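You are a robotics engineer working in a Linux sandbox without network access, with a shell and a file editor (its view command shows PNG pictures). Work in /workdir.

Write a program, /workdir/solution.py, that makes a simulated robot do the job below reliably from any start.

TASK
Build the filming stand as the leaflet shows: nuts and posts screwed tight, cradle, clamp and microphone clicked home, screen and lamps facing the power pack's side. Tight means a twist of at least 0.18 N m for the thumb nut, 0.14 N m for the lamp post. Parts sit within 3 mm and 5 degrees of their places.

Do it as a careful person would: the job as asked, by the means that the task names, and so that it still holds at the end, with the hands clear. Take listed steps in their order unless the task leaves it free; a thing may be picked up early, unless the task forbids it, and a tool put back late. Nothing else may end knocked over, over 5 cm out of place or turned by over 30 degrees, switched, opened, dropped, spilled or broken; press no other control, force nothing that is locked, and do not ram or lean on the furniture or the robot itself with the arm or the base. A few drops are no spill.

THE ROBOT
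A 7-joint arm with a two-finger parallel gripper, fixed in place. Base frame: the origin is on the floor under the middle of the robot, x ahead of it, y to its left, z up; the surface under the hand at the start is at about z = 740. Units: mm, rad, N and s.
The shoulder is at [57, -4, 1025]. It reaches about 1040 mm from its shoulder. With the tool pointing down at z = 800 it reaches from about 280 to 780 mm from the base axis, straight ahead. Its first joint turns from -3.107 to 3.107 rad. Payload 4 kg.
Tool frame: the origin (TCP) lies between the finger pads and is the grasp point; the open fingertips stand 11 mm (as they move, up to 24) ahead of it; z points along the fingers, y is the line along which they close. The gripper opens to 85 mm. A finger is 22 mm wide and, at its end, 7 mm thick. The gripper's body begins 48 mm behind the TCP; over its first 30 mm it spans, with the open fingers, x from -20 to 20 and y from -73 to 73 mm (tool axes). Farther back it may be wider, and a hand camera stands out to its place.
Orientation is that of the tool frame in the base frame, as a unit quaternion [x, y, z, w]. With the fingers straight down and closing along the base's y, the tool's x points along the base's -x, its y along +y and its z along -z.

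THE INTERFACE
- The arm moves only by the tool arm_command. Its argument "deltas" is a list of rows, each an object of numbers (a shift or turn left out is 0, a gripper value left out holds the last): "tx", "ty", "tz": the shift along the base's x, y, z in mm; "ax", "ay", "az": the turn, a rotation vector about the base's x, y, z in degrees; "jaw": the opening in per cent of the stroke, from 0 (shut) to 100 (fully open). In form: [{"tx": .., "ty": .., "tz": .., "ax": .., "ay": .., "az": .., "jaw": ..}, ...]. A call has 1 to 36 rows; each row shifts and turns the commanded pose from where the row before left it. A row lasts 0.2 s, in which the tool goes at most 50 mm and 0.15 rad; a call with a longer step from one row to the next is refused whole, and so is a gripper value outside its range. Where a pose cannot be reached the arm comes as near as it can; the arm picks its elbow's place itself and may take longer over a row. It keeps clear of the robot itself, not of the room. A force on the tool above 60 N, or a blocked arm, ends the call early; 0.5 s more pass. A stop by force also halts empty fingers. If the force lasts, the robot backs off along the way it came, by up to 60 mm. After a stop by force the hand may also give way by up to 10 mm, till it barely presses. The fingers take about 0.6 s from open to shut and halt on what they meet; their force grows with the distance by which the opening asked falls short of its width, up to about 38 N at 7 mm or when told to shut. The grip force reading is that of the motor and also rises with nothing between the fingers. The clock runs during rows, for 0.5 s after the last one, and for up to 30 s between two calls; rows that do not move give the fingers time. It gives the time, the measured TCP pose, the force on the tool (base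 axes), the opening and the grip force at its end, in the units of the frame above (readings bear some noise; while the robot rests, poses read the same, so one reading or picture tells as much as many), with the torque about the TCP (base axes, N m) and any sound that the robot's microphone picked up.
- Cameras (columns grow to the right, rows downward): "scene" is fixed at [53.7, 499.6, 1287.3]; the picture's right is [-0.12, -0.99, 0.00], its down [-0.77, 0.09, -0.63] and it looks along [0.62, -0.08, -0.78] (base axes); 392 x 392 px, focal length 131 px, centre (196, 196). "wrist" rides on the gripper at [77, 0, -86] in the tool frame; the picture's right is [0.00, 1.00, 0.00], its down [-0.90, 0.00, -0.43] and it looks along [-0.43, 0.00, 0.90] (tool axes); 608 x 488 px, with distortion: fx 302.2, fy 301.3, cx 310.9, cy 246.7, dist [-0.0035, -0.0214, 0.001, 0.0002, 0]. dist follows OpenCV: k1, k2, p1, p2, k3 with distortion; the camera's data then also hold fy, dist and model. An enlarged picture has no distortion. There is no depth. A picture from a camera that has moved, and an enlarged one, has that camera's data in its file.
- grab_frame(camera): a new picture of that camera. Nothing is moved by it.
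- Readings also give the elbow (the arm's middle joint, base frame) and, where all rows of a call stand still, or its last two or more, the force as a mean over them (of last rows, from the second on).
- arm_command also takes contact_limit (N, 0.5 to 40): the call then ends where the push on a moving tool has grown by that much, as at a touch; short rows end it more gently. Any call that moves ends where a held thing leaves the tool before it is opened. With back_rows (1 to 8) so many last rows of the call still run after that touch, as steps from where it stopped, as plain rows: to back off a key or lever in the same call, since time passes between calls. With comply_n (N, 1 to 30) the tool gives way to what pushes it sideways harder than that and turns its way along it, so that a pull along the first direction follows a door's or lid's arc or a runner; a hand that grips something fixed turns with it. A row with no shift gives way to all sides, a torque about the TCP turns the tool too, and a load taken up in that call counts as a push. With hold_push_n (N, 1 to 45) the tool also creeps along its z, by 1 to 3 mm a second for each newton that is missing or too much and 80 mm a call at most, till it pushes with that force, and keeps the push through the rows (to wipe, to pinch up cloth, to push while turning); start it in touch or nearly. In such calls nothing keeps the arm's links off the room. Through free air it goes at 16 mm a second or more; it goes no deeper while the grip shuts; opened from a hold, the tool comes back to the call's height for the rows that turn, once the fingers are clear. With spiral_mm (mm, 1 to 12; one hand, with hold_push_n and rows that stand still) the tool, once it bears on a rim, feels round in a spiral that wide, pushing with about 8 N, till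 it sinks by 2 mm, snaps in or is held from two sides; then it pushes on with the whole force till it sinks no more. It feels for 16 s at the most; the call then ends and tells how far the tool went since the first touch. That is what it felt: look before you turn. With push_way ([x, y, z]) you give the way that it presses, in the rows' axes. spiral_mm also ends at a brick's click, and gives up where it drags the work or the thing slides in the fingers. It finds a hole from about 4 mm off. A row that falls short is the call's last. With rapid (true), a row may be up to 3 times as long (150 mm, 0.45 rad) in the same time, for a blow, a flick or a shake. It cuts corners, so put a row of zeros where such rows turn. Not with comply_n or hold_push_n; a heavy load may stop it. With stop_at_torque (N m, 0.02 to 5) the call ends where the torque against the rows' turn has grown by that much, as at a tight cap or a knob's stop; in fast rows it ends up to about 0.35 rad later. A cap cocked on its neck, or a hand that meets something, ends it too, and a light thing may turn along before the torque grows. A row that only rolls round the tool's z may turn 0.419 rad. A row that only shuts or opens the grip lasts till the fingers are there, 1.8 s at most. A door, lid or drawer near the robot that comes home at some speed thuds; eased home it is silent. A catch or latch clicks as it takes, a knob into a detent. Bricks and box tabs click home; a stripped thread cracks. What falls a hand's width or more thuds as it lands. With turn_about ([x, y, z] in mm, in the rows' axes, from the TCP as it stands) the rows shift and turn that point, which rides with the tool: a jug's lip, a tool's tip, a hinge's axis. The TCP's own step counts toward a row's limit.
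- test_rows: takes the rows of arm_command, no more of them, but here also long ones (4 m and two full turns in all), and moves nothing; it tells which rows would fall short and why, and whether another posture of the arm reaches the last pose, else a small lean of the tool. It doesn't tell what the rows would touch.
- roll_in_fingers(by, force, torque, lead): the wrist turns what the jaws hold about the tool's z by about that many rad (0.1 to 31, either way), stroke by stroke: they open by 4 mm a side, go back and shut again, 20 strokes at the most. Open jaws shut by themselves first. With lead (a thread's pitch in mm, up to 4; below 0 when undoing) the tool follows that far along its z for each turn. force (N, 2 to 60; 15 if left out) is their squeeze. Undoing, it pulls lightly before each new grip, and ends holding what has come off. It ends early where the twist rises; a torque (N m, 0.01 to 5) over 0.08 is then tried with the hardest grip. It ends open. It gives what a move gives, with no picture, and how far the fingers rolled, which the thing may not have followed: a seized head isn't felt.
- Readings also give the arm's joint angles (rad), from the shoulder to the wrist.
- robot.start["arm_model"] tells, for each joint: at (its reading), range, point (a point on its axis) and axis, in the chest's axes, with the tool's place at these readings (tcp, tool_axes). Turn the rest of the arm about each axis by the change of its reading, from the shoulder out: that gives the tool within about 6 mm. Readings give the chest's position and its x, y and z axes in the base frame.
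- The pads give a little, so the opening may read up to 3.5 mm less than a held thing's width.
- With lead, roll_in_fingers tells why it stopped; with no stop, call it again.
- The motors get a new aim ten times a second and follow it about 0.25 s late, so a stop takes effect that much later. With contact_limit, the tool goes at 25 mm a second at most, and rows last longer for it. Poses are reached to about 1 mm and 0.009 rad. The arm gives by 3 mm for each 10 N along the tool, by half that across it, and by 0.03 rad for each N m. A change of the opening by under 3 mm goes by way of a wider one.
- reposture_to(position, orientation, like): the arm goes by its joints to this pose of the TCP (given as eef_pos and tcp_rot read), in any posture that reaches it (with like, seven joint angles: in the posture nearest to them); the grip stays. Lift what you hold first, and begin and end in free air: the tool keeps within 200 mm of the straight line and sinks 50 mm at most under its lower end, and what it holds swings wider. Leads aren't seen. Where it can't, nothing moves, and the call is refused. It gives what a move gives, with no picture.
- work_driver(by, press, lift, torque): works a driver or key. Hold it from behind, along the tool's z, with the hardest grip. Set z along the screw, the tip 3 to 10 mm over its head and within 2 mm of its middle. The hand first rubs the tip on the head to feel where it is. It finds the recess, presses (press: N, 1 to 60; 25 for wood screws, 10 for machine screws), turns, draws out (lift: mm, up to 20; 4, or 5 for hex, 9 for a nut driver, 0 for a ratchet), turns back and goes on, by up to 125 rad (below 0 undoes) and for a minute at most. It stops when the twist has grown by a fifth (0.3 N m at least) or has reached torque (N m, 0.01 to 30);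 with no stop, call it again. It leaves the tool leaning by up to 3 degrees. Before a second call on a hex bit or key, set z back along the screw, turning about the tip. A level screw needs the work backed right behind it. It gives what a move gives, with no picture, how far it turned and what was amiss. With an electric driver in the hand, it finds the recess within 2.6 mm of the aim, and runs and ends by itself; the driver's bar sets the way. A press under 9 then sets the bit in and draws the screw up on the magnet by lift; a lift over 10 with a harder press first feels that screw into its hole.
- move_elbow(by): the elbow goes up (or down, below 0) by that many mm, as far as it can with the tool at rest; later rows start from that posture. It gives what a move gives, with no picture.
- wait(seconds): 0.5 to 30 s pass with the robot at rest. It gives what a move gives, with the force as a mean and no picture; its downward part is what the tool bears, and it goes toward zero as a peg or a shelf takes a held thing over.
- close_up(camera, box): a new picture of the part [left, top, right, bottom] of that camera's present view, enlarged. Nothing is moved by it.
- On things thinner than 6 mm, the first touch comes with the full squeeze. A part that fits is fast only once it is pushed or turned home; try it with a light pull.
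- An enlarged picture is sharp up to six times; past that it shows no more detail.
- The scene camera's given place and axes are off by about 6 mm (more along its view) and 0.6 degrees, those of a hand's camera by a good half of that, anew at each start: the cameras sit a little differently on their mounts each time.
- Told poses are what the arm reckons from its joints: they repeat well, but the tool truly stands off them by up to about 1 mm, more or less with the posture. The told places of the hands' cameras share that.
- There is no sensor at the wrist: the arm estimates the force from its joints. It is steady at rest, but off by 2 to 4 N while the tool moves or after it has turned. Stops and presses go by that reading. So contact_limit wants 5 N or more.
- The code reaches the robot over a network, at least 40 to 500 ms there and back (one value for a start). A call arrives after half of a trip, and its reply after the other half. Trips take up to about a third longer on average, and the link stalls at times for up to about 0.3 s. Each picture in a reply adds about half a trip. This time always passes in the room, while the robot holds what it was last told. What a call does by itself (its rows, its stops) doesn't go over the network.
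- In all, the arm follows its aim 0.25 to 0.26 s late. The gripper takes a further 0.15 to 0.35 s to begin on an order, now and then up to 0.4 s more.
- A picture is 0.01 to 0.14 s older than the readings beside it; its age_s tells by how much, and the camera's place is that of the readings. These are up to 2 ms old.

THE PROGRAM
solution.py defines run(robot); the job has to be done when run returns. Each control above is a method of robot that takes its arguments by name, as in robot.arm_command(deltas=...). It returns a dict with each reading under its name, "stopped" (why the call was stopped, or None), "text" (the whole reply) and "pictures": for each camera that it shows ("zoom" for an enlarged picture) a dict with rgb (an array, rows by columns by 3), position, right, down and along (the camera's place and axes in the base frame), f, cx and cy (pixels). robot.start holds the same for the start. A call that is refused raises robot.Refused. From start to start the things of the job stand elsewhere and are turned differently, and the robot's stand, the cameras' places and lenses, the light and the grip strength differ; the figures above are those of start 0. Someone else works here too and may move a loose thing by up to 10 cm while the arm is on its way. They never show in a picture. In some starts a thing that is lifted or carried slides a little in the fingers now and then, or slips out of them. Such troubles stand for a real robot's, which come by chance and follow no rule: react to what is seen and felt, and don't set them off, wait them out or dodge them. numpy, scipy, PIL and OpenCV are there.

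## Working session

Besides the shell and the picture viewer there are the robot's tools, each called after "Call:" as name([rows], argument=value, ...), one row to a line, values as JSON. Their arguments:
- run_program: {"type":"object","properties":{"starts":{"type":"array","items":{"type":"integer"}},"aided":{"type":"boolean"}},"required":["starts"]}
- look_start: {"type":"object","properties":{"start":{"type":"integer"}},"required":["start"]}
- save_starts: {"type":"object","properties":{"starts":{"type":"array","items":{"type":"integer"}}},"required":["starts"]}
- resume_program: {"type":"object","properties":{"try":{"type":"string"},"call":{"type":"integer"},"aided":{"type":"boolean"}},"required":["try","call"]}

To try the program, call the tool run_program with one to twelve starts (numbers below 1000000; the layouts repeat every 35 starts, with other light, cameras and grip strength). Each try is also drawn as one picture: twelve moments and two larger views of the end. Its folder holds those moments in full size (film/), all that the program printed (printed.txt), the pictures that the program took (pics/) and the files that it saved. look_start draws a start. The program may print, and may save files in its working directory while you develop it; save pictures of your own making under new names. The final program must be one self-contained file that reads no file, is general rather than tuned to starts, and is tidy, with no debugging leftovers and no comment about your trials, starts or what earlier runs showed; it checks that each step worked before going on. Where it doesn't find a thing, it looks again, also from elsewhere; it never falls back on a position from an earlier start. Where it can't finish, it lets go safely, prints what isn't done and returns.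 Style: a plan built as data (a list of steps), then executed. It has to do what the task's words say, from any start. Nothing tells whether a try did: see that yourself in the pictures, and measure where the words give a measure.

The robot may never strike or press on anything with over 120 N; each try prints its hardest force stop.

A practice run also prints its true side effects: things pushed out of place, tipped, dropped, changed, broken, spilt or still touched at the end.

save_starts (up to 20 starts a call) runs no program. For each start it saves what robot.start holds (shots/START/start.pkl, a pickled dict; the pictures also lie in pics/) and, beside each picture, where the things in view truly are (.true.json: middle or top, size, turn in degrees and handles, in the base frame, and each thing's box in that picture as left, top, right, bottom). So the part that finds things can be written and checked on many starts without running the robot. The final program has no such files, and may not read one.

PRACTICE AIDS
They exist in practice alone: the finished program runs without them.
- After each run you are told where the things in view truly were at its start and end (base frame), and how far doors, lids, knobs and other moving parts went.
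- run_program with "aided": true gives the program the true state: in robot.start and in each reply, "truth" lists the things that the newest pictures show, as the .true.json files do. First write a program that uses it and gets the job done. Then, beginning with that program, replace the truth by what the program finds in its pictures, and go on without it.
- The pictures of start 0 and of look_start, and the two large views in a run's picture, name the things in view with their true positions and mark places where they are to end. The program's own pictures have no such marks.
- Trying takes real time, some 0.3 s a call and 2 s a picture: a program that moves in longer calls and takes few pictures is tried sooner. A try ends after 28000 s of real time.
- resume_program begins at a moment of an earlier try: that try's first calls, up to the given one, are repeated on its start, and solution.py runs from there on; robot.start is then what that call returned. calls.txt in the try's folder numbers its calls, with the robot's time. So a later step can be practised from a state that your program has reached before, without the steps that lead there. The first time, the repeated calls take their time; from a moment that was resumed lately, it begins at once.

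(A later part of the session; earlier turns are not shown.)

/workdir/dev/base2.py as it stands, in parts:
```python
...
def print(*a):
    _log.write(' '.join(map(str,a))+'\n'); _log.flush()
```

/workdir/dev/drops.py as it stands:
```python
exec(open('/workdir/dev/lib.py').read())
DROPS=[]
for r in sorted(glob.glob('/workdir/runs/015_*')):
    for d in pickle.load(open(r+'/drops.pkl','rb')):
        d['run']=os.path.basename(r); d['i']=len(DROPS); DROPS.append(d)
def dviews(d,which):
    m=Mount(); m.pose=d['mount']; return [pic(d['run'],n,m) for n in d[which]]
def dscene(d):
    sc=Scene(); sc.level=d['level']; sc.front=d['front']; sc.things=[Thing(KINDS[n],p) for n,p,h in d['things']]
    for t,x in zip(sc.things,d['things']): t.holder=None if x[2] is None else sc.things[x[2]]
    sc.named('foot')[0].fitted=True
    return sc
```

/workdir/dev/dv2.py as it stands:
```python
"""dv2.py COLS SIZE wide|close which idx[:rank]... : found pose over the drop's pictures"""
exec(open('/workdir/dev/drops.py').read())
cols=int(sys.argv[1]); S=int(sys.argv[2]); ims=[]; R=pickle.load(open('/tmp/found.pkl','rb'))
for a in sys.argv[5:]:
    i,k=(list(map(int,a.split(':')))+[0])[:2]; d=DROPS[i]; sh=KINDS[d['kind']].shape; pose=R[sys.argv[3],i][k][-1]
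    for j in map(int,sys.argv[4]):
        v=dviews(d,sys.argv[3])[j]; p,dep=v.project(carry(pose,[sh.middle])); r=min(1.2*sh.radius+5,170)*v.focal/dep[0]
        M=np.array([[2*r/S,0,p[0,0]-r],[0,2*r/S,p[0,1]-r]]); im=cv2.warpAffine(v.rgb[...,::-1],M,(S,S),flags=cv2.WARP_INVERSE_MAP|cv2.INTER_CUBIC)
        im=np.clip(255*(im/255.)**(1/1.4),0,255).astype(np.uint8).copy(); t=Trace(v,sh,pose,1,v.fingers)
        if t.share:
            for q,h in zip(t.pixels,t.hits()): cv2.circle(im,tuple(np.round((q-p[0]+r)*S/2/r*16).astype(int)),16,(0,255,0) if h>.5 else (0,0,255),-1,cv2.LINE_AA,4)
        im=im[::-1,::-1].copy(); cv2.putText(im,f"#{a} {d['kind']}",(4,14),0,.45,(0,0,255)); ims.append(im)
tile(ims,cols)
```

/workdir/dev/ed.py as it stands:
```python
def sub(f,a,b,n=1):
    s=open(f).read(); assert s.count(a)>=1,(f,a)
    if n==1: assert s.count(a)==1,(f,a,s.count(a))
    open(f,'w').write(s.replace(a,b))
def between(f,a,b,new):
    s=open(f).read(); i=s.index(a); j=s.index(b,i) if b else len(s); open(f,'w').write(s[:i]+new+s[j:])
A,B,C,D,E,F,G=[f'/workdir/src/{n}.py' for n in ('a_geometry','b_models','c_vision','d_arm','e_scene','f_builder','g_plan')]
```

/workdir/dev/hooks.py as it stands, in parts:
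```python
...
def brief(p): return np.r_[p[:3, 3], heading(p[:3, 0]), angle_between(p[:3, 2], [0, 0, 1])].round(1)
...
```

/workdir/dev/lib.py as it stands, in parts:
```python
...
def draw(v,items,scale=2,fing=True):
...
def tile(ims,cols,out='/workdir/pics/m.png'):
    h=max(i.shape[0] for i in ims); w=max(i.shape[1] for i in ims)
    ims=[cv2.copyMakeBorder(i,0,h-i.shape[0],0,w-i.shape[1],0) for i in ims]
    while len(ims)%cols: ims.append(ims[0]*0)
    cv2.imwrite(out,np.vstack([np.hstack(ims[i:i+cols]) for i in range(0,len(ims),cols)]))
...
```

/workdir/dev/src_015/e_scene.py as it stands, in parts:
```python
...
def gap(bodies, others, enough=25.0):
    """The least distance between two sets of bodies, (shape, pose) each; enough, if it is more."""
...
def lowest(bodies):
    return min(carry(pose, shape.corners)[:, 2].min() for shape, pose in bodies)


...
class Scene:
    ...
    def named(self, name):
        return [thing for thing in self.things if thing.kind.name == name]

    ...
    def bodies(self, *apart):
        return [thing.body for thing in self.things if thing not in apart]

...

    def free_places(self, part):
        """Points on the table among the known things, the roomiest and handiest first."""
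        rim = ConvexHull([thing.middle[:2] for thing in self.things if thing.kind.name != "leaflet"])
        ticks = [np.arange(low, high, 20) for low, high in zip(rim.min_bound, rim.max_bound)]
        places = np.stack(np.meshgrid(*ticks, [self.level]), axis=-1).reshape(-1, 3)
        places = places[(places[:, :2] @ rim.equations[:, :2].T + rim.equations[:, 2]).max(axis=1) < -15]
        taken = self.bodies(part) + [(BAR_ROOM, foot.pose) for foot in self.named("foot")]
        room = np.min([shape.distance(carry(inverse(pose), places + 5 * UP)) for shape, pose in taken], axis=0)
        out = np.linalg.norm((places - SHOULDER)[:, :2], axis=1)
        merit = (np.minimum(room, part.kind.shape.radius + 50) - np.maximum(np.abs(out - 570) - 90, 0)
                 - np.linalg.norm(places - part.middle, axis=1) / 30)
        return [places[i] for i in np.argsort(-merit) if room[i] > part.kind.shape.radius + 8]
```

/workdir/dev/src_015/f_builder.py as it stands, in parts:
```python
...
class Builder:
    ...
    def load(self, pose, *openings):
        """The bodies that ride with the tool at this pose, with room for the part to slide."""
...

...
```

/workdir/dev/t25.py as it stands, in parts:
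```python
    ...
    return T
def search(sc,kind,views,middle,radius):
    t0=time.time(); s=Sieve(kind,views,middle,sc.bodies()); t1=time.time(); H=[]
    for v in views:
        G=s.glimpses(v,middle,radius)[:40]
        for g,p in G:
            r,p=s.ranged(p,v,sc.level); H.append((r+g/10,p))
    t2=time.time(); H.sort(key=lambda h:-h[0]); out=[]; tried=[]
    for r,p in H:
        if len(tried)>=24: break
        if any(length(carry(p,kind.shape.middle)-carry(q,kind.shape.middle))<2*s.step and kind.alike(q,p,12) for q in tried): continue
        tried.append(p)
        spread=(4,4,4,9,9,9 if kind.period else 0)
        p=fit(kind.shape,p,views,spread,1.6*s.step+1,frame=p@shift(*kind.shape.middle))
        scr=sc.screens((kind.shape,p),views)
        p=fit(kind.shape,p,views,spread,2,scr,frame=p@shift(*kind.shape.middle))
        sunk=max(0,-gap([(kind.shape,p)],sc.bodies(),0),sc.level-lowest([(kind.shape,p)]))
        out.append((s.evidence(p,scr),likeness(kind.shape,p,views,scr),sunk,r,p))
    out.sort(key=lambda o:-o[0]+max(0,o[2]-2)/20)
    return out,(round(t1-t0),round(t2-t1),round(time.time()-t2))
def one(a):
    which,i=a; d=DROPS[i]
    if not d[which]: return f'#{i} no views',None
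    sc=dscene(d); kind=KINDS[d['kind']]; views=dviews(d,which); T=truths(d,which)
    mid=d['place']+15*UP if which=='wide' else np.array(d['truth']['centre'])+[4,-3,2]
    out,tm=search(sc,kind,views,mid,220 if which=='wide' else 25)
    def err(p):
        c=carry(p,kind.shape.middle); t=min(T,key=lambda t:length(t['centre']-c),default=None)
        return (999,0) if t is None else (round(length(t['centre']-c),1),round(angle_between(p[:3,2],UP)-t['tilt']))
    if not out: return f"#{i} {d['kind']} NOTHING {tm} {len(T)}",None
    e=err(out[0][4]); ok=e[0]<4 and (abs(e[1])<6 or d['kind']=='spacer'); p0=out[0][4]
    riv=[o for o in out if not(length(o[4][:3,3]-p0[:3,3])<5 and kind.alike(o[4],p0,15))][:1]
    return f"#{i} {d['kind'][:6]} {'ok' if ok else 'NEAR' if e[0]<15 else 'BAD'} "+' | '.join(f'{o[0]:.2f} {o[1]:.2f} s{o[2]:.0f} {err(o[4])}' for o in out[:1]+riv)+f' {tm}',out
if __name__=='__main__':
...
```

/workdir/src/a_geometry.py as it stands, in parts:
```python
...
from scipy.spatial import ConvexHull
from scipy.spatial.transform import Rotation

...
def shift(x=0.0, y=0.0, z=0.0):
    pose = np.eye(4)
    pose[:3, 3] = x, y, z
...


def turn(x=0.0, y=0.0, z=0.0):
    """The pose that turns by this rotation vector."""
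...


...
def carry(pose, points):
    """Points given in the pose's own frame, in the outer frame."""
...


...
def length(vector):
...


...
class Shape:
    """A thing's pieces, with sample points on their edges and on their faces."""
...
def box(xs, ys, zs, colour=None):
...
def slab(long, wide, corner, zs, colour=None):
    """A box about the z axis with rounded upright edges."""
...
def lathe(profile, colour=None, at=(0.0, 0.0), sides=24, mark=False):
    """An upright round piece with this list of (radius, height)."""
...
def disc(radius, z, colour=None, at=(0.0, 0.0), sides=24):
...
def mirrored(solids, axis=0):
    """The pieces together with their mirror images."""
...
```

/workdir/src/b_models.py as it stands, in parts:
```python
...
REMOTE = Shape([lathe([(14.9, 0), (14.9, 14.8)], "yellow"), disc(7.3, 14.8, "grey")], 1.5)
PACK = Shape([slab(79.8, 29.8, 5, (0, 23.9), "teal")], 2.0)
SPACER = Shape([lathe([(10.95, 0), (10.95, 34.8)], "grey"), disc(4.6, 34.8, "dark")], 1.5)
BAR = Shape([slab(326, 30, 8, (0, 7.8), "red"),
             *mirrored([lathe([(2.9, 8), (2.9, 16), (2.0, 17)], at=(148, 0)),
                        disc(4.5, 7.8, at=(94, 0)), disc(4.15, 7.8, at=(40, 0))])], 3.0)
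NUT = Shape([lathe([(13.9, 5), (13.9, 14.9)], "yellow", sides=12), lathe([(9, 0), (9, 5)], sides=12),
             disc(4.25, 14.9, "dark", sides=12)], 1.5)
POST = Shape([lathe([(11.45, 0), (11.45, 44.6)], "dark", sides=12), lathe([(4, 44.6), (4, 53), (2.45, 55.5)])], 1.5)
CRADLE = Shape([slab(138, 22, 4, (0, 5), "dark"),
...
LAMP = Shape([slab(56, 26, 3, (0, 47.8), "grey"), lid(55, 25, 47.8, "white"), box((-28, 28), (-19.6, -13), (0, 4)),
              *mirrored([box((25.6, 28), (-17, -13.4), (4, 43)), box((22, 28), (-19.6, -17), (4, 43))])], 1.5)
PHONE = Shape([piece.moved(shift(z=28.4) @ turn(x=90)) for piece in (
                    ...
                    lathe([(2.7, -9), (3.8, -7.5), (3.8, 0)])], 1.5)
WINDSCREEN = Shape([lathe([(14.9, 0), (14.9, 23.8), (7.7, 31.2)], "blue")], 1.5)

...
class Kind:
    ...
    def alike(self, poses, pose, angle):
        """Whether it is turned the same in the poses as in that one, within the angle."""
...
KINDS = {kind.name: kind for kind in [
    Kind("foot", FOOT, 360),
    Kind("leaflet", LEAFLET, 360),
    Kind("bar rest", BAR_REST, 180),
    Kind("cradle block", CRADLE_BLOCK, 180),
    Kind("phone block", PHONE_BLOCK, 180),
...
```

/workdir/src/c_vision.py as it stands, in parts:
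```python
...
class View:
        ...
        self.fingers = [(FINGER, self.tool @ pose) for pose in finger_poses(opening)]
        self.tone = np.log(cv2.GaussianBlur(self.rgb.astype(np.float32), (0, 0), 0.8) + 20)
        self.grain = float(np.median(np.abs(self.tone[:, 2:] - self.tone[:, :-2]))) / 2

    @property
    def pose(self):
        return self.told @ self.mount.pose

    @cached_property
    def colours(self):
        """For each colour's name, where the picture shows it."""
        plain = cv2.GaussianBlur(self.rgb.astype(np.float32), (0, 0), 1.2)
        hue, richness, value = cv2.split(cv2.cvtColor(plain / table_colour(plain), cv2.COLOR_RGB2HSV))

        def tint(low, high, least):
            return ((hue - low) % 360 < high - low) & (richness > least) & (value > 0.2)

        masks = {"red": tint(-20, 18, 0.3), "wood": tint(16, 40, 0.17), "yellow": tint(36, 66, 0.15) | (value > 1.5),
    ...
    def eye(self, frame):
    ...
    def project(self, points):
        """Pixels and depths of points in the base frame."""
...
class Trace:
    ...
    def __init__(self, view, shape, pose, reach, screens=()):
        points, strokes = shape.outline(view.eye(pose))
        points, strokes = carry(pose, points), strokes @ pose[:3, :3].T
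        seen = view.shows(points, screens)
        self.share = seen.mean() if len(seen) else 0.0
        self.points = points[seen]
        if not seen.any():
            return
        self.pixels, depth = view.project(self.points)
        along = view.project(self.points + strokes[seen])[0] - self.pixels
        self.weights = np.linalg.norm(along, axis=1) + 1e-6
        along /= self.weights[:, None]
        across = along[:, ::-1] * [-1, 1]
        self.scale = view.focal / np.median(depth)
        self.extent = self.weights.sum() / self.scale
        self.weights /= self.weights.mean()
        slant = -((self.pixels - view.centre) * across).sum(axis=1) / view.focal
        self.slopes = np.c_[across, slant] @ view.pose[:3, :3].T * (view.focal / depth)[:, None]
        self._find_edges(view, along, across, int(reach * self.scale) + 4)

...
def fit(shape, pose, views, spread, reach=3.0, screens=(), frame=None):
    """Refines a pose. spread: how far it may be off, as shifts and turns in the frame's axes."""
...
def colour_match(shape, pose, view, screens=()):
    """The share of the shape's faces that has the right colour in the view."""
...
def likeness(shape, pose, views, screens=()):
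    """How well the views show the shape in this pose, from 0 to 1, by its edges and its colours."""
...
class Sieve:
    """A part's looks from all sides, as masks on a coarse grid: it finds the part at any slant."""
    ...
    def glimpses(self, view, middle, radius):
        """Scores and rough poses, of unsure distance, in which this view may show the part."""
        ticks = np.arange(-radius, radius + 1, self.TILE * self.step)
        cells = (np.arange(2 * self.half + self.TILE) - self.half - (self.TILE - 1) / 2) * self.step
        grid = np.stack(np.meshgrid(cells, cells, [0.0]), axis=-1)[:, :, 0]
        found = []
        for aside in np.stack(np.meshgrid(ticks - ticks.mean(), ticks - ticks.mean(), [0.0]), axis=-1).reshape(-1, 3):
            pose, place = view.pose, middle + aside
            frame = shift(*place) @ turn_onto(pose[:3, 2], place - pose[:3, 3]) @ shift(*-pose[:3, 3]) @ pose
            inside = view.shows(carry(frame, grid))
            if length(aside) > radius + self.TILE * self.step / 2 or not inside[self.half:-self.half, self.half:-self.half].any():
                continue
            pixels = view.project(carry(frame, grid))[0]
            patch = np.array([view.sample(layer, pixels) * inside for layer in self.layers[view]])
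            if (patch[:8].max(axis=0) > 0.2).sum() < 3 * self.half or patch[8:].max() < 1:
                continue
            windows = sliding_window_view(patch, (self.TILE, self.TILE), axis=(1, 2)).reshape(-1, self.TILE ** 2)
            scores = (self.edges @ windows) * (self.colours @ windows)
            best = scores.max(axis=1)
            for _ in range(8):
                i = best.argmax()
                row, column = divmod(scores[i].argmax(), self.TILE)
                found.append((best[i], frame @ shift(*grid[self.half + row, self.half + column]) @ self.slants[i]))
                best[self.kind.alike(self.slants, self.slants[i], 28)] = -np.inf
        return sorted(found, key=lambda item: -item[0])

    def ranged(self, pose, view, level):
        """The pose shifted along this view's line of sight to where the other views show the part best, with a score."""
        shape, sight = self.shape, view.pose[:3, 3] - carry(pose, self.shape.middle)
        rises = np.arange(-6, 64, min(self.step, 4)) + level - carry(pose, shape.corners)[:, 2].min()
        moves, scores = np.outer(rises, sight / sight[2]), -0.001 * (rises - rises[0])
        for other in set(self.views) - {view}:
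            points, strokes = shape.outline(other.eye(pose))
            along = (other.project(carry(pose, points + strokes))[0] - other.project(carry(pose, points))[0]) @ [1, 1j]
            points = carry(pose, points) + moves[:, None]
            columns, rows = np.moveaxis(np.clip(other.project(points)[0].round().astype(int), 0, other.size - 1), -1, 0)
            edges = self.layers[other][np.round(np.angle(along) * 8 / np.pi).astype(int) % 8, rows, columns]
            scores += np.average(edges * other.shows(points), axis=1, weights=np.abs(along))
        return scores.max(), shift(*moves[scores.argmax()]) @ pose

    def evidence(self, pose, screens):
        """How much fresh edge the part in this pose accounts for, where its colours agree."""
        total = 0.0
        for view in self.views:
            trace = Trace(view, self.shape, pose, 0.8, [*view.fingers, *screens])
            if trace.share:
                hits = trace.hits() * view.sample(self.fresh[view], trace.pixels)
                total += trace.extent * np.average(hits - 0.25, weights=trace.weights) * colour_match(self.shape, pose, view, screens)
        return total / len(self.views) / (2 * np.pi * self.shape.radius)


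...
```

View /workdir/pics/m.png

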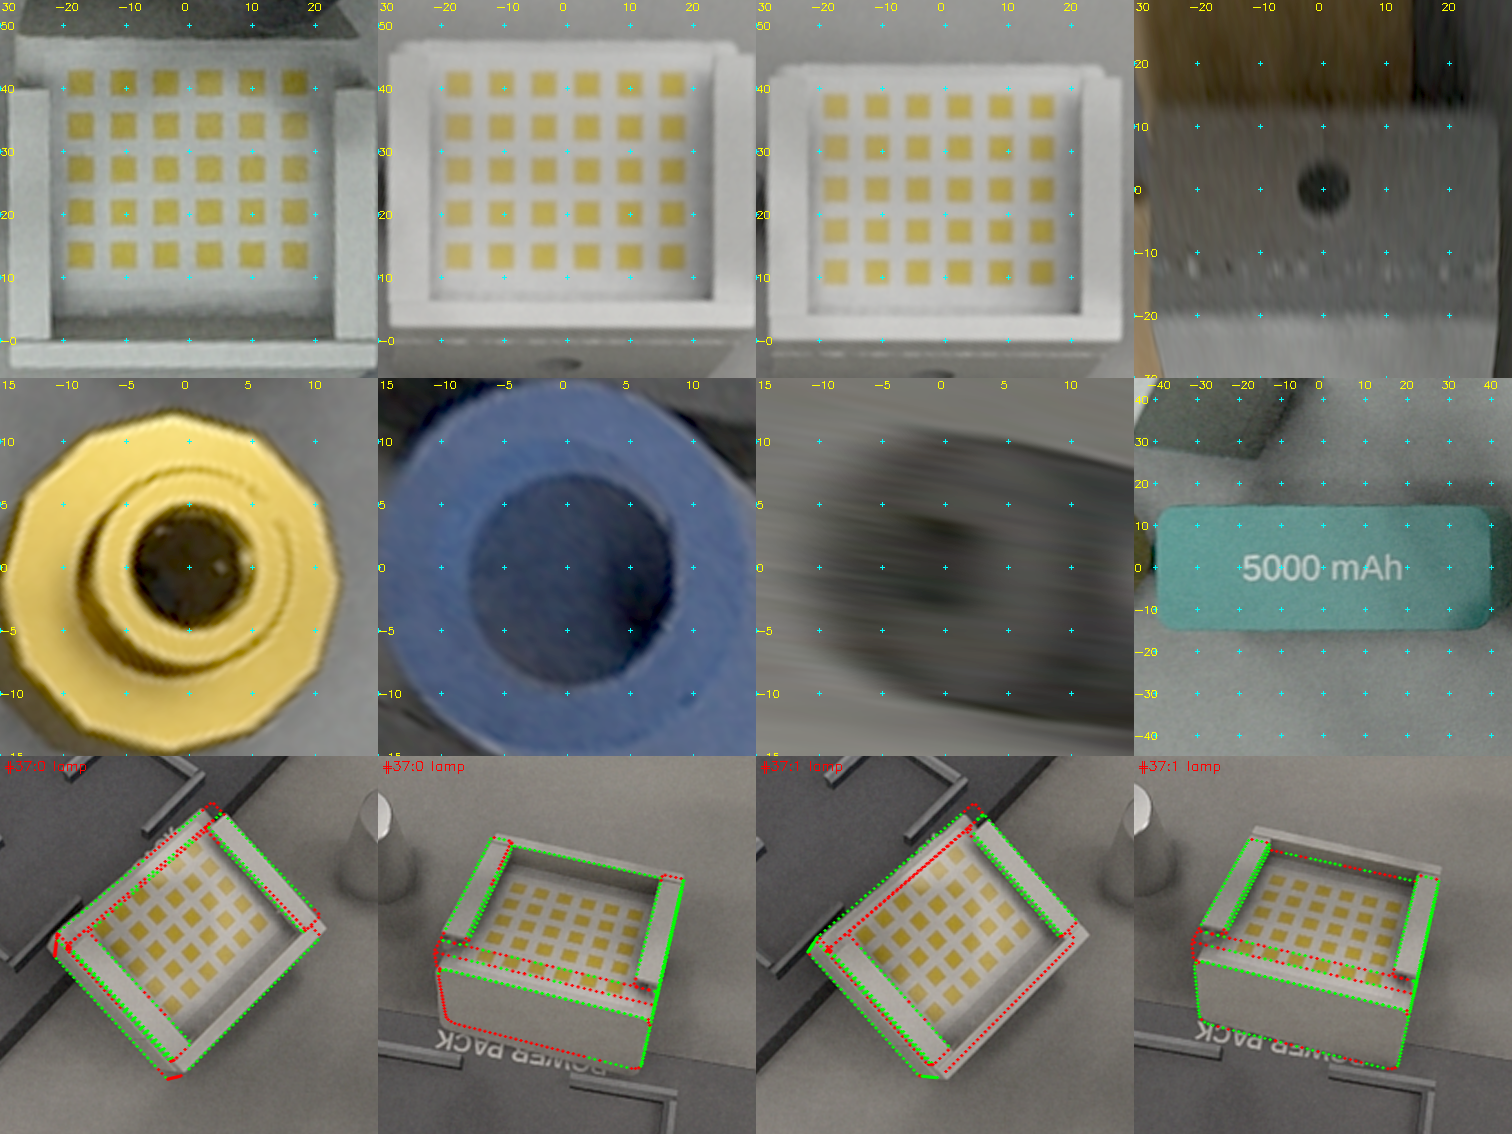

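```bash
cd /workdir && cat > /tmp/e.py <<'EOF'
exec(open('/workdir/dev/ed.py').read())
sub(B,'''PACK = Shape([slab(79.8, 29.8, 5, (0, 23.9), "teal")], 2.0)''','''PACK = Shape([slab(79.8, 29.8, 5, (0, 23.9), "teal"), box((-19, 19), (-3, 3), (23.8, 24))], 2.0)''')
sub(B,'''disc(4.6, 34.8, "dark")], 1.5)''','''disc(4.6, 34.8, "dark"), disc(4.6, 0, "dark")], 1.5)''')
sub(B,'''lathe([(9, 0), (9, 5)], sides=12),
             disc(4.25, 14.9, "dark", sides=12)]''','''lathe([(7.8, 0), (7.8, 5)]),
             disc(4.25, 14.9, "dark", sides=12), disc(4.7, 0)]''')
sub(B,'''lathe([(4, 44.6), (4, 53), (2.45, 55.5)])], 1.5)''','''lathe([(4, 44.6), (4, 53), (2.45, 55.5)]),
              disc(3.6, 0)], 1.5)''')
sub(B,'''*mirrored([box((25.6, 28), (-17, -13.4), (4, 43)), box((22, 28), (-19.6, -17), (4, 43))])], 1.5)''','''*mirrored([box((25.6, 28), (-17, -13.4), (4, 42.3)), box((22, 28), (-19.6, -17), (4, 42.3))]),
              disc(4.3, 0)], 1.5)''')
sub(B,'''(7.7, 31.2)], "blue")], 1.5)''','''(7.7, 31.2)], "blue"), disc(8.4, 0)], 1.5)''')
sub(E,'''    def free_places(self, part):''','''    def search(self, kind, views, middle, radius, guesses=()):
        """Poses, at any slant and with their evidence, in which the views may show a missing part; the likeliest first."""
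        shape, sieve = kind.shape, Sieve(kind, views, middle, self.bodies())
        spread = (4, 4, 4, 9, 9, 9 if kind.period else 0)
        tried, found = [], []

        def weigh(pose):
            if not any(kind.is_like(pose, other, 1.5 * sieve.step, 12) for other in tried):
                tried.append(pose)
                screens = self.screens((shape, pose), views)
                pose = fit(shape, pose, views, spread, 1.6 * sieve.step + 1, frame=pose @ shift(*shape.middle))
                pose = fit(shape, pose, views, spread, 2, screens, pose @ shift(*shape.middle))
                sunk = -min(gap([(shape, pose)], self.bodies(), 0), lowest([(shape, pose)]) - self.level)
                if not any(length(twin.middle - carry(pose, shape.middle)) < 8 for twin in self.named(kind.name)):
                    found.append((sieve.evidence(pose, screens) - max(sunk - 3, 0) / 25, pose))
                    found.sort(key=lambda item: -item[0])

        rough = [sieve.ranged(*glimpse, view, self.level) for view in views for glimpse in sieve.glimpses(view, middle, radius)]
        for pose in [*guesses, *[pose for _, pose in sorted(rough, key=lambda item: -item[0])]]:
            if len(tried) < 22:
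                weigh(pose)
        for _ in range(2):
            for _, pose in found[:1]:
                for axis in np.eye(3):
                    for angle in (0, 180, 90, -90):
                        weigh(pose @ shift(*shape.middle) @ turn(*angle * axis) @ shift(*-shape.middle))
        return found

    def free_places(self, part):''')
sub(B,'''    @cached_property
    def stances(self):''','''    def is_like(self, pose, other, distance, angle):
        apart = length(carry(pose, self.shape.middle) - carry(other, self.shape.middle))
        return apart < distance and self.alike(pose, other, angle)

    @cached_property
    def stances(self):''')
sub(C,"def ranged(self, pose, view, level):","def ranged(self, score, pose, view, level):")
sub(C,"-0.001 * (rises - rises[0])","score / 10 - (rises - rises[0]) / 1000")
sub(C,"        return sorted(found, key=lambda item: -item[0])\n\n    def ranged","        return sorted(found, key=lambda item: -item[0])[:40]\n\n    def ranged")
between('/workdir/dev/t25.py',"def search(","def one(",'''def search(sc,kind,views,middle,radius):
    t0=time.time(); F=sc.search(kind,views,middle,radius)
    return [(e,likeness(kind.shape,p,views,sc.screens((kind.shape,p),views)),0,0,p) for e,p in F[:12]],round(time.time()-t0)
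''')
sub('/workdir/dev/t25.py'," s{o[2]:.0f}","")
EOF
python3 /tmp/e.py; export OMP_NUM_THREADS=1 OPENBLAS_NUM_THREADS=1; time timeout 570 python3 dev/t25.py close $(seq 0 49)
```

```text
#0 filter ok 0.66 0.77 (1.9, 0) | 0.38 0.54 (14.9, -12) 9
#1 filter NEAR 0.16 0.55 (10.3, 11) | 0.10 0.38 (8.4, 88) 9
#2 phone ok 0.38 0.73 (1.7, -2) | 0.29 0.63 (2.4, 72) 11
#3 no views
#4 lamp ok 0.93 0.52 (1.6, 0) | 0.56 0.41 (2.9, 4) 14
#5 no views
#6 lamp p ok 0.45 0.82 (1.4, 0) | 0.20 0.75 (11.6, 180) 5
#7 no views
#8 windsc ok 0.57 0.61 (1.5, 0) | 0.28 0.53 (7.8, 180) 5
#9 spacer ok 0.57 0.74 (1.3, 0) | 0.57 0.74 (1.3, 180) 3
#10 spacer ok 0.52 0.70 (1.8, -180) | 0.52 0.69 (1.8, 0) 4
#11 thumb  ok 0.76 0.83 (1.7, 1) 5
#12 thumb  ok 0.69 0.78 (1.4, 2) | 0.68 0.72 (1.5, 2) 5
#13 power  ok 0.75 0.77 (1.2, 0) | 0.63 0.80 (1.3, 179) 6
#14 cross  ok 0.42 0.72 (2.2, 1) | 0.34 0.71 (21.9, 159) 9
#15 filter ok 0.66 0.81 (1.2, 0) | 0.46 0.79 (16.5, 1) 5
#16 filter NEAR 0.02 0.49 (11.6, 89) | -0.01 0.58 (14.9, 9) 5
#17 phone ok 0.57 0.78 (1.8, 0) | 0.56 0.76 (1.9, 180) 8
#18 cradle ok 0.89 0.73 (1.2, 0) | 0.31 0.40 (5.2, 17) 13
#19 microp ok 0.52 0.72 (1.2, 0) | 0.24 0.46 (9.9, -4) 3
#20 lamp NEAR 0.58 0.64 (0.8, 180) | 0.53 0.58 (0.9, 0) 10
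#21 lamp BAD -0.06 0.08 (102.1, -51) | -0.10 0.17 (110.0, -18) 13
#22 clamp ok 0.42 0.53 (2.2, -1) | 0.16 0.21 (49.7, -1) 8
#23 lamp p ok 0.57 0.85 (1.0, 0) | 0.17 0.80 (10.9, 180) 3
#24 lamp p ok 0.52 0.80 (1.0, 0) | 0.24 0.50 (1.3, 8) 4
#25 windsc ok 0.60 0.68 (1.2, 1) | 0.33 0.49 (6.1, -56) 3
#26 spacer ok 0.33 0.53 (1.3, 180) | 0.33 0.53 (1.3, 1) 3
#27 spacer ok 0.52 0.70 (1.5, 0) | 0.52 0.70 (1.5, 180) 3
#28 remote ok 0.89 0.89 (1.1, -1) 2
#29 thumb  ok 0.93 0.84 (0.8, 1) 3
#30 thumb  ok 0.95 0.85 (1.7, 0) 3
#31 power  ok 0.74 0.80 (1.1, 0) | 0.62 0.84 (1.1, 180) 4
#32 cross  ok 0.46 0.77 (0.8, 1) | 0.38 0.74 (9.3, 179) 8
#33 filter ok 0.76 0.80 (0.8, 0) | 0.13 0.30 (0.8, 0) 5
#34 filter ok 0.74 0.80 (1.2, 0) | 0.51 0.69 (14.4, 0) 5
#35 phone ok 0.35 0.78 (1.6, -2) | 0.25 0.66 (1.7, 34) 8
#36 microp ok 0.48 0.70 (1.4, 0) | 0.11 0.42 (2.6, -21) 4
#37 lamp NEAR 0.81 0.54 (0.9, 42) | 0.67 0.44 (1.2, 1) 10
#38 lamp ok 0.60 0.50 (1.0, 1) | 0.56 0.51 (0.7, 180) 9
#39 clamp ok 0.97 0.66 (1.3, 0) 5
#40 lamp p ok 0.56 0.84 (0.6, 0) | 0.16 0.80 (11.2, 180) 3
#41 lamp p ok 0.55 0.83 (0.8, 0) | 0.14 0.80 (11.7, 180) 3
#42 windsc ok 0.60 0.64 (1.4, 0) | 0.28 0.52 (7.3, 180) 3
#43 spacer ok 0.48 0.74 (1.5, 179) | 0.48 0.73 (1.5, 1) 3
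#44 spacer ok 0.54 0.74 (1.4, 180) | 0.54 0.74 (1.4, 0) 3
#45 remote ok 1.04 0.80 (1.2, 1) 3
#46 thumb  ok 0.91 0.84 (1.8, 1) 3
#47 thumb  ok 0.58 0.58 (1.4, 0) | 0.38 0.48 (3.0, -7) 3
#48 power  ok 0.82 0.80 (0.8, 0) | 0.69 0.84 (0.9, 180) 4
#49 cross  BAD 0.42 0.79 (16.0, 180) | 0.40 0.68 (8.6, 0) 11
real	2m22.910s
user	4m32.326s
sys	0m1.140s
```

```bash
cd /workdir && cat > /tmp/e.py <<'EOF'
exec(open('/workdir/dev/ed.py').read())
sub(C,'''                total += trace.extent * np.average(hits - 0.25, weights=trace.weights) * colour_match(self.shape, pose, view, screens)
''','''                crowding = np.exp(-0.5 * (cdist(trace.pixels, trace.pixels) / trace.scale) ** 2) @ trace.lengths / 2.5
                total += (hits / np.maximum(crowding, 1) - 0.2) @ trace.lengths * colour_match(self.shape, pose, view, screens)
''')
sub(C,"self.extent = self.weights.sum() / self.scale","self.lengths = self.weights / self.scale")
sub(A,"from scipy.spatial.transform","from scipy.spatial.distance import cdist\nfrom scipy.spatial.transform")
EOF
python3 /tmp/e.py; export OMP_NUM_THREADS=1 OPENBLAS_NUM_THREADS=1; time timeout 570 python3 dev/t25.py close lamp phone "cross bar"; python3 dev/dv2.py 6 260 close 012 37:0 37:1 20:0 20:1 38 55 49 17
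```

```text
#2 phone ok 0.32 0.73 (1.7, -2) | 0.27 0.63 (2.4, 72) 8
#4 lamp ok 0.53 0.52 (1.6, 0) | 0.35 0.41 (2.9, 4) 11
#14 cross  ok 0.29 0.72 (2.2, 1) | 0.22 0.71 (21.9, 159) 8
#17 phone ok 0.55 0.78 (1.8, 0) | 0.54 0.76 (1.9, 180) 8
#20 lamp ok 0.41 0.58 (0.9, 0) | 0.36 0.64 (0.8, 180) 10
#21 lamp BAD -0.06 0.08 (102.1, -51) | -0.10 0.06 (107.7, -47) 12
#32 cross  ok 0.29 0.77 (0.8, 1) | 0.22 0.74 (9.3, 179) 9
#35 phone ok 0.30 0.78 (1.6, -2) | 0.26 0.66 (1.7, 34) 9
#37 lamp ok 0.47 0.44 (1.2, 1) | 0.38 0.54 (0.9, 42) 11
#38 lamp ok 0.44 0.50 (1.0, 1) | 0.37 0.51 (0.7, 180) 9
#49 cross  BAD 0.27 0.79 (16.0, 180) | 0.25 0.68 (8.6, 0) 10
#52 phone ok 0.46 0.81 (1.9, 0) | 0.36 0.65 (2.0, 33) 8
#54 lamp ok 0.60 0.53 (1.5, 0) | 0.38 0.45 (1.4, 0) 13
#55 lamp ok 0.52 0.61 (1.1, 0) | 0.46 0.64 (1.2, 180) 13
#66 cross  BAD 0.28 0.71 (999, 0) | 0.23 0.71 (999, 0) 13
#69 phone ok 0.56 0.76 (2.9, 0) | 0.55 0.73 (2.5, 180) 13
#72 lamp ok 0.56 0.59 (3.7, 1) | 0.50 0.65 (3.9, 179) 13
#82 cross  ok 0.33 0.79 (1.2, 0) | 0.27 0.80 (9.6, 174) 13
#85 phone NEAR 0.20 0.68 (2.6, 167) | 0.20 0.71 (2.4, 1) 11
#88 lamp ok 0.57 0.54 (1.7, 0) | 0.31 0.46 (1.7, 0) 14
#89 lamp ok 0.54 0.59 (1.7, 0) | 0.50 0.63 (1.7, 180) 14
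#99 cross  ok 0.34 0.77 (1.2, 0) | 0.26 0.74 (9.3, 180) 13
real	2m5.832s
user	4m1.273s
sys	0m0.533s
```

View /workdir/pics/m.png

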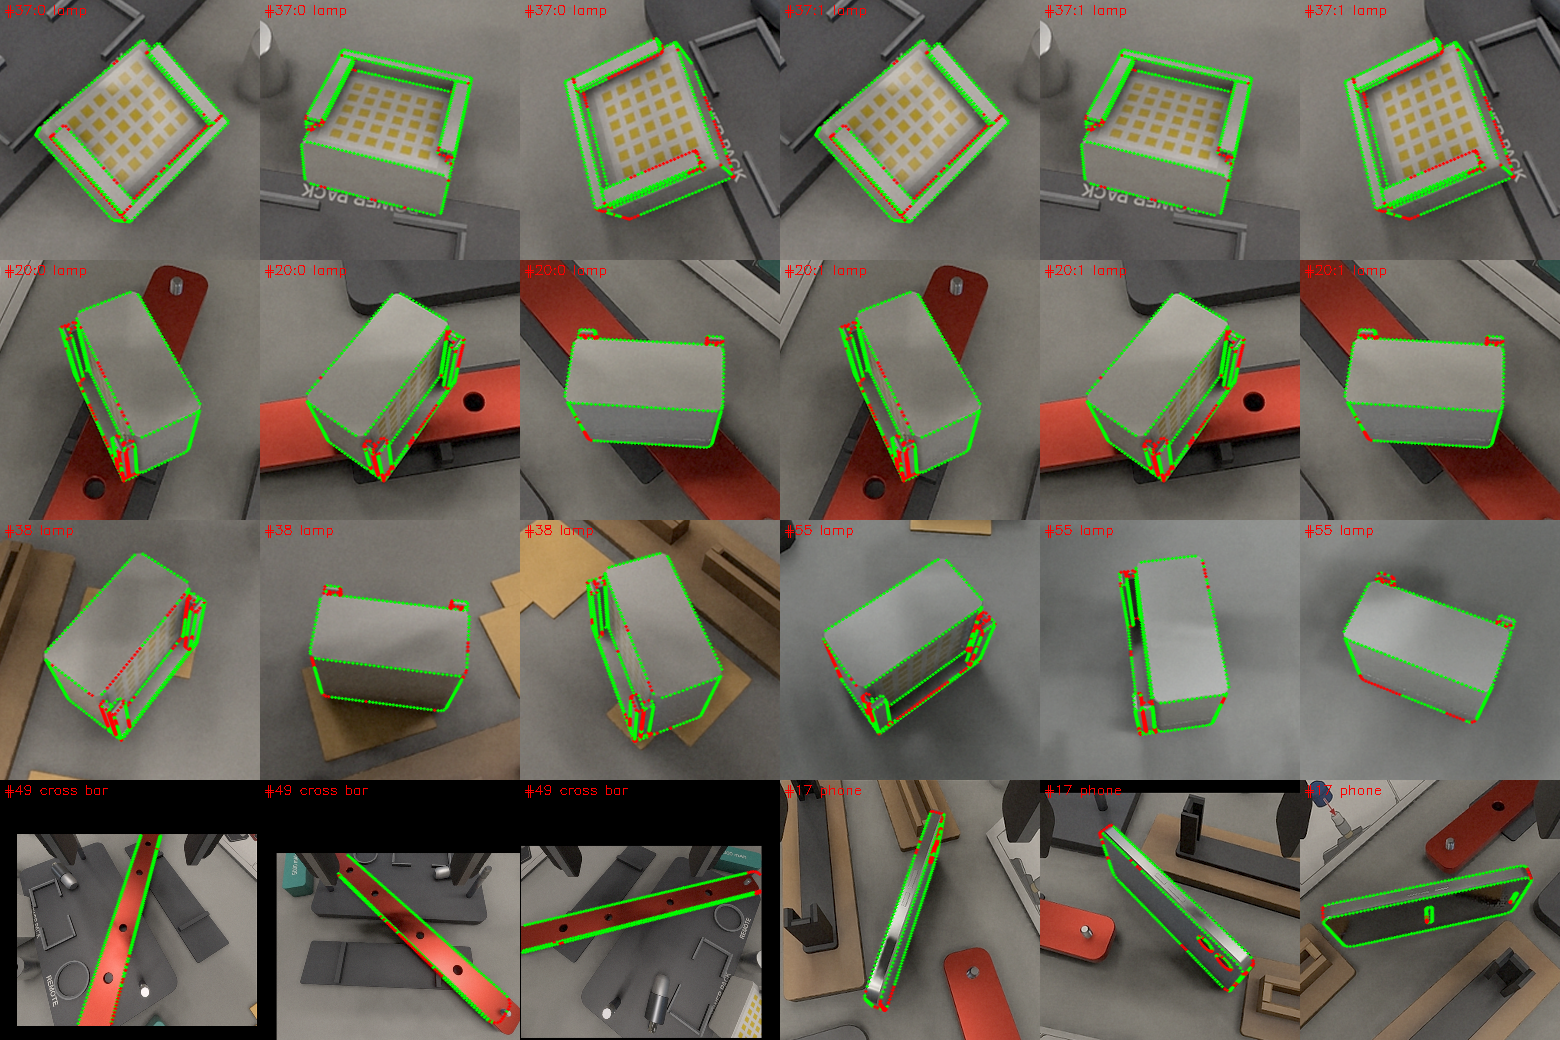

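```bash
cd /workdir && cat > /tmp/e.py <<'EOF'
exec(open('/workdir/dev/ed.py').read())
sub(E,"found.append((sieve.evidence(pose, screens) - max(sunk - 3, 0) / 25, pose))","found.append((sieve.evidence(pose, screens) + pose[2, 2] / 80 - max(sunk - 3, 0) / 40, pose))")
sub(B,"disc(4.5, 7.8, at=(94, 0)), disc(4.15, 7.8, at=(40, 0))])], 3.0)","*[disc(radius, z, at=(x, 0)) for radius, x in ((4.5, 94), (4.15, 40)) for z in (0, 7.8)]])], 3.0)")
EOF
python3 /tmp/e.py; export OMP_NUM_THREADS=1 OPENBLAS_NUM_THREADS=1; time timeout 2000 python3 dev/t25.py wide > /tmp/wide.txt; grep -v " ok " /tmp/wide.txt; grep " ok " /tmp/wide.txt | awk '{for(i=1;i<=NF;i++) if($i=="ok") printf "%s %s %s/%s %ss; ", $1,$2,$(i+1),$(i+2),$NF}'
```

```text
#1 filter NEAR 0.12 0.52 (6.8, 82) | 0.05 0.49 (9.7, 159) 10
#3 microp BAD 0.20 0.42 (999, 0) | 0.13 0.32 (999, 0) 7
#5 clamp BAD 0.56 0.73 (999, 0) | 0.11 0.19 (999, 0) 18
#7 lamp p BAD 0.07 0.41 (138.8, 110) | 0.06 0.31 (341.2, 90) 6
#20 lamp BAD 0.11 0.36 (139.3, 116) | 0.10 0.28 (138.2, 98) 26
#22 clamp BAD 0.34 0.51 (205.8, 58) | 0.28 0.42 (204.4, 48) 19
#37 lamp NEAR 0.45 0.59 (1.8, 41) | 0.41 0.38 (1.3, 1) 24
#47 thumb  BAD 0.52 0.57 (114.1, 59) 9
#65 power  BAD 0.63 0.88 (999, 0) | 0.59 0.69 (999, 0) 4
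#66 cross  BAD 0.38 0.80 (999, 0) | 0.32 0.81 (999, 0) 14
#71 microp BAD 0.37 0.60 (999, 0) | 0.21 0.45 (999, 0) 6
#72 lamp NEAR 0.66 0.68 (4.3, 1) | 0.57 0.68 (4.4, 179) 23
#73 clamp BAD 0.63 0.77 (999, 0) 17
#79 thumb  BAD 0.09 0.14 (58.6, 95) | 0.07 0.14 (57.9, 93) 5
#87 microp BAD 0.23 0.67 (999, 0) | 0.07 0.45 (999, 0) 7
#96 thumb  BAD 0.18 0.57 (298.5, -29) | 0.17 0.55 (294.0, -29) 8
#97 thumb  NEAR 0.65 0.71 (2.1, 6) | 0.51 0.51 (7.0, 173) 9
#0 filter 0.47/0.79 11s; #2 phone 0.30/0.72 13s; #4 lamp 0.53/0.58 21s; #6 lamp 0.35/0.75 6s; #8 windsc 0.51/0.58 5s; #9 spacer 0.60/0.82 7s; #10 spacer 0.64/0.72 7s; #11 thumb 0.58/0.76 7s; #12 thumb 0.56/0.72 6s; #13 power 0.86/0.82 6s; #14 cross 0.40/0.82 18s; #15 filter 0.38/0.77 10s; #16 filter 0.41/0.78 10s; #17 phone 0.50/0.72 14s; #18 cradle 0.39/0.66 18s; #19 microp 0.38/0.58 6s; #21 lamp 0.45/0.46 27s; #23 lamp 0.48/0.82 7s; #24 lamp 0.58/0.84 7s; #25 windsc 0.47/0.66 5s; #26 spacer 0.57/0.71 9s; #27 spacer 0.60/0.74 8s; #28 remote 0.82/0.86 6s; #29 thumb 0.74/0.74 6s; #30 thumb 0.76/0.77 8s; #31 power 0.75/0.82 9s; #32 cross 0.40/0.80 14s; #33 filter 0.50/0.79 9s; #34 filter 0.52/0.78 8s; #35 phone 0.31/0.76 12s; #36 microp 0.32/0.57 6s; #38 lamp 0.67/0.71 23s; #39 clamp 0.57/0.72 21s; #40 lamp 0.46/0.78 7s; #41 lamp 0.47/0.80 6s; #42 windsc 0.56/0.61 5s; #43 spacer 0.56/0.75 10s; #44 spacer 0.60/0.76 12s; #45 remote 1.00/0.81 9s; #46 thumb 0.76/0.78 9s; #48 power 0.83/0.81 8s; #49 cross 0.43/0.86 21s; #50 filter 0.47/0.87 13s; #51 filter 0.55/0.79 13s; #52 phone 0.44/0.72 14s; #53 microp 0.26/0.59 8s; #54 lamp 0.51/0.53 18s; #55 lamp 0.61/0.65 17s; #56 clamp 0.65/0.72 15s; #57 lamp 0.48/0.83 5s; #58 lamp 0.47/0.82 5s; #59 windsc 0.65/0.69 4s; #60 spacer 0.39/0.53 6s; #61 spacer 0.46/0.56 6s; #62 remote 0.38/0.58 5s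; #63 thumb 1.02/0.78 5s; #64 thumb 1.23/0.77 6s; #67 filter 0.50/0.78 7s; #68 filter 0.47/0.77 7s; #69 phone 0.54/0.71 13s; #70 cradle 0.40/0.69 16s; #74 lamp 0.30/0.67 6s; #75 lamp 0.51/0.76 6s; #76 windsc 0.72/0.70 6s; #77 spacer 0.59/0.81 7s; #78 spacer 0.51/0.72 8s; #80 thumb 0.69/0.71 6s; #81 power 0.82/0.79 5s; #82 cross 0.37/0.81 14s; #83 filter 0.57/0.78 7s; #84 filter 0.56/0.79 10s; #85 phone 0.21/0.70 11s; #86 cradle 0.53/0.67 17s; #88 lamp 0.44/0.69 23s; #89 lamp 0.68/0.66 25s; #90 lamp 0.38/0.67 9s; #91 lamp 0.43/0.78 9s; #92 windsc 0.53/0.59 6s; #93 spacer 0.41/0.61 11s; #94 spacer 0.58/0.77 11s; #95 remote 0.85/0.73 9s; #98 power 0.76/0.81 9s; #99 cross 0.39/0.82 21s; 
real	9m11.260s
user	17m46.612s
sys	0m2.263s
```

```bash
cd /workdir && cat > /tmp/a.py <<'EOF'
exec(open('/workdir/dev/drops.py').read())
R=pickle.load(open('/tmp/found.pkl','rb')); ims=[]
for i in map(int,sys.argv[1:]):
    d=DROPS[i]; print(i,d['place'],d.get('truth',{}).get('centre'),[(round(o[0],2),brief(o[-1])) for o in R['wide',i][:3]])
    for v in dviews(d,'wide'):
        im=draw(v,[(KINDS[d['kind']].shape,R['wide',i][0][-1])],1)
        if 'truth' in d:
            p=v.size-v.project(np.array([d['truth']['centre']]))[0][0]; cv2.circle(im,tuple(p.astype(int)),45,(255,255,0))
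        ims.append(cv2.resize(im,None,fx=.8,fy=.8,interpolation=cv2.INTER_AREA))
tile(ims,3)
EOF
python3 /tmp/a.py 20 79 96 3
```

```text
20 [511.63 338.23 739.4 ] [574.0, 343.0, 783.0] [(np.float64(0.11), array([587.3, 492.5, 832.3, -43.1, 116.2])), (np.float64(0.1), array([559.8, 491.6, 814.3,  47.2,  98.3])), (np.float64(0.1), array([562. , 464.7, 811.5, 133.3,  41. ]))]
79 [470.69  24.32 739.71] [461.0, 108.0, 753.0] [(np.float64(0.09), array([363.4,  -8.7, 758.6, -51.8,  94.7])), (np.float64(0.07), array([378. ,  -2.8, 754.2, -77.1,  93. ])), (np.float64(0.02), array([ 369.6,   -4.5,  747.5, -156.7,   12.7]))]
96 [279.68 409.08 739.42] [152.0, 441.0, 753.0] [(np.float64(0.18), array([336.5, 214.6, 758.9,  94.6,  60.7])), (np.float64(0.17), array([333.3, 218.4, 767.1, 141.5,  61. ])), (np.float64(0.14), array([338.9, 222.7, 764.3, 125.1,  59.6]))]
3 [381.92 416.93 739.09] None [(np.float64(0.2), array([311.6, 489. , 749.2, -71.9,  91.1])), (np.float64(0.2), array([311.6, 489. , 749.2, -62.3,  91.2])), (np.float64(0.2), array([311.6, 489. , 749.2, -84.5,  91. ]))]
```

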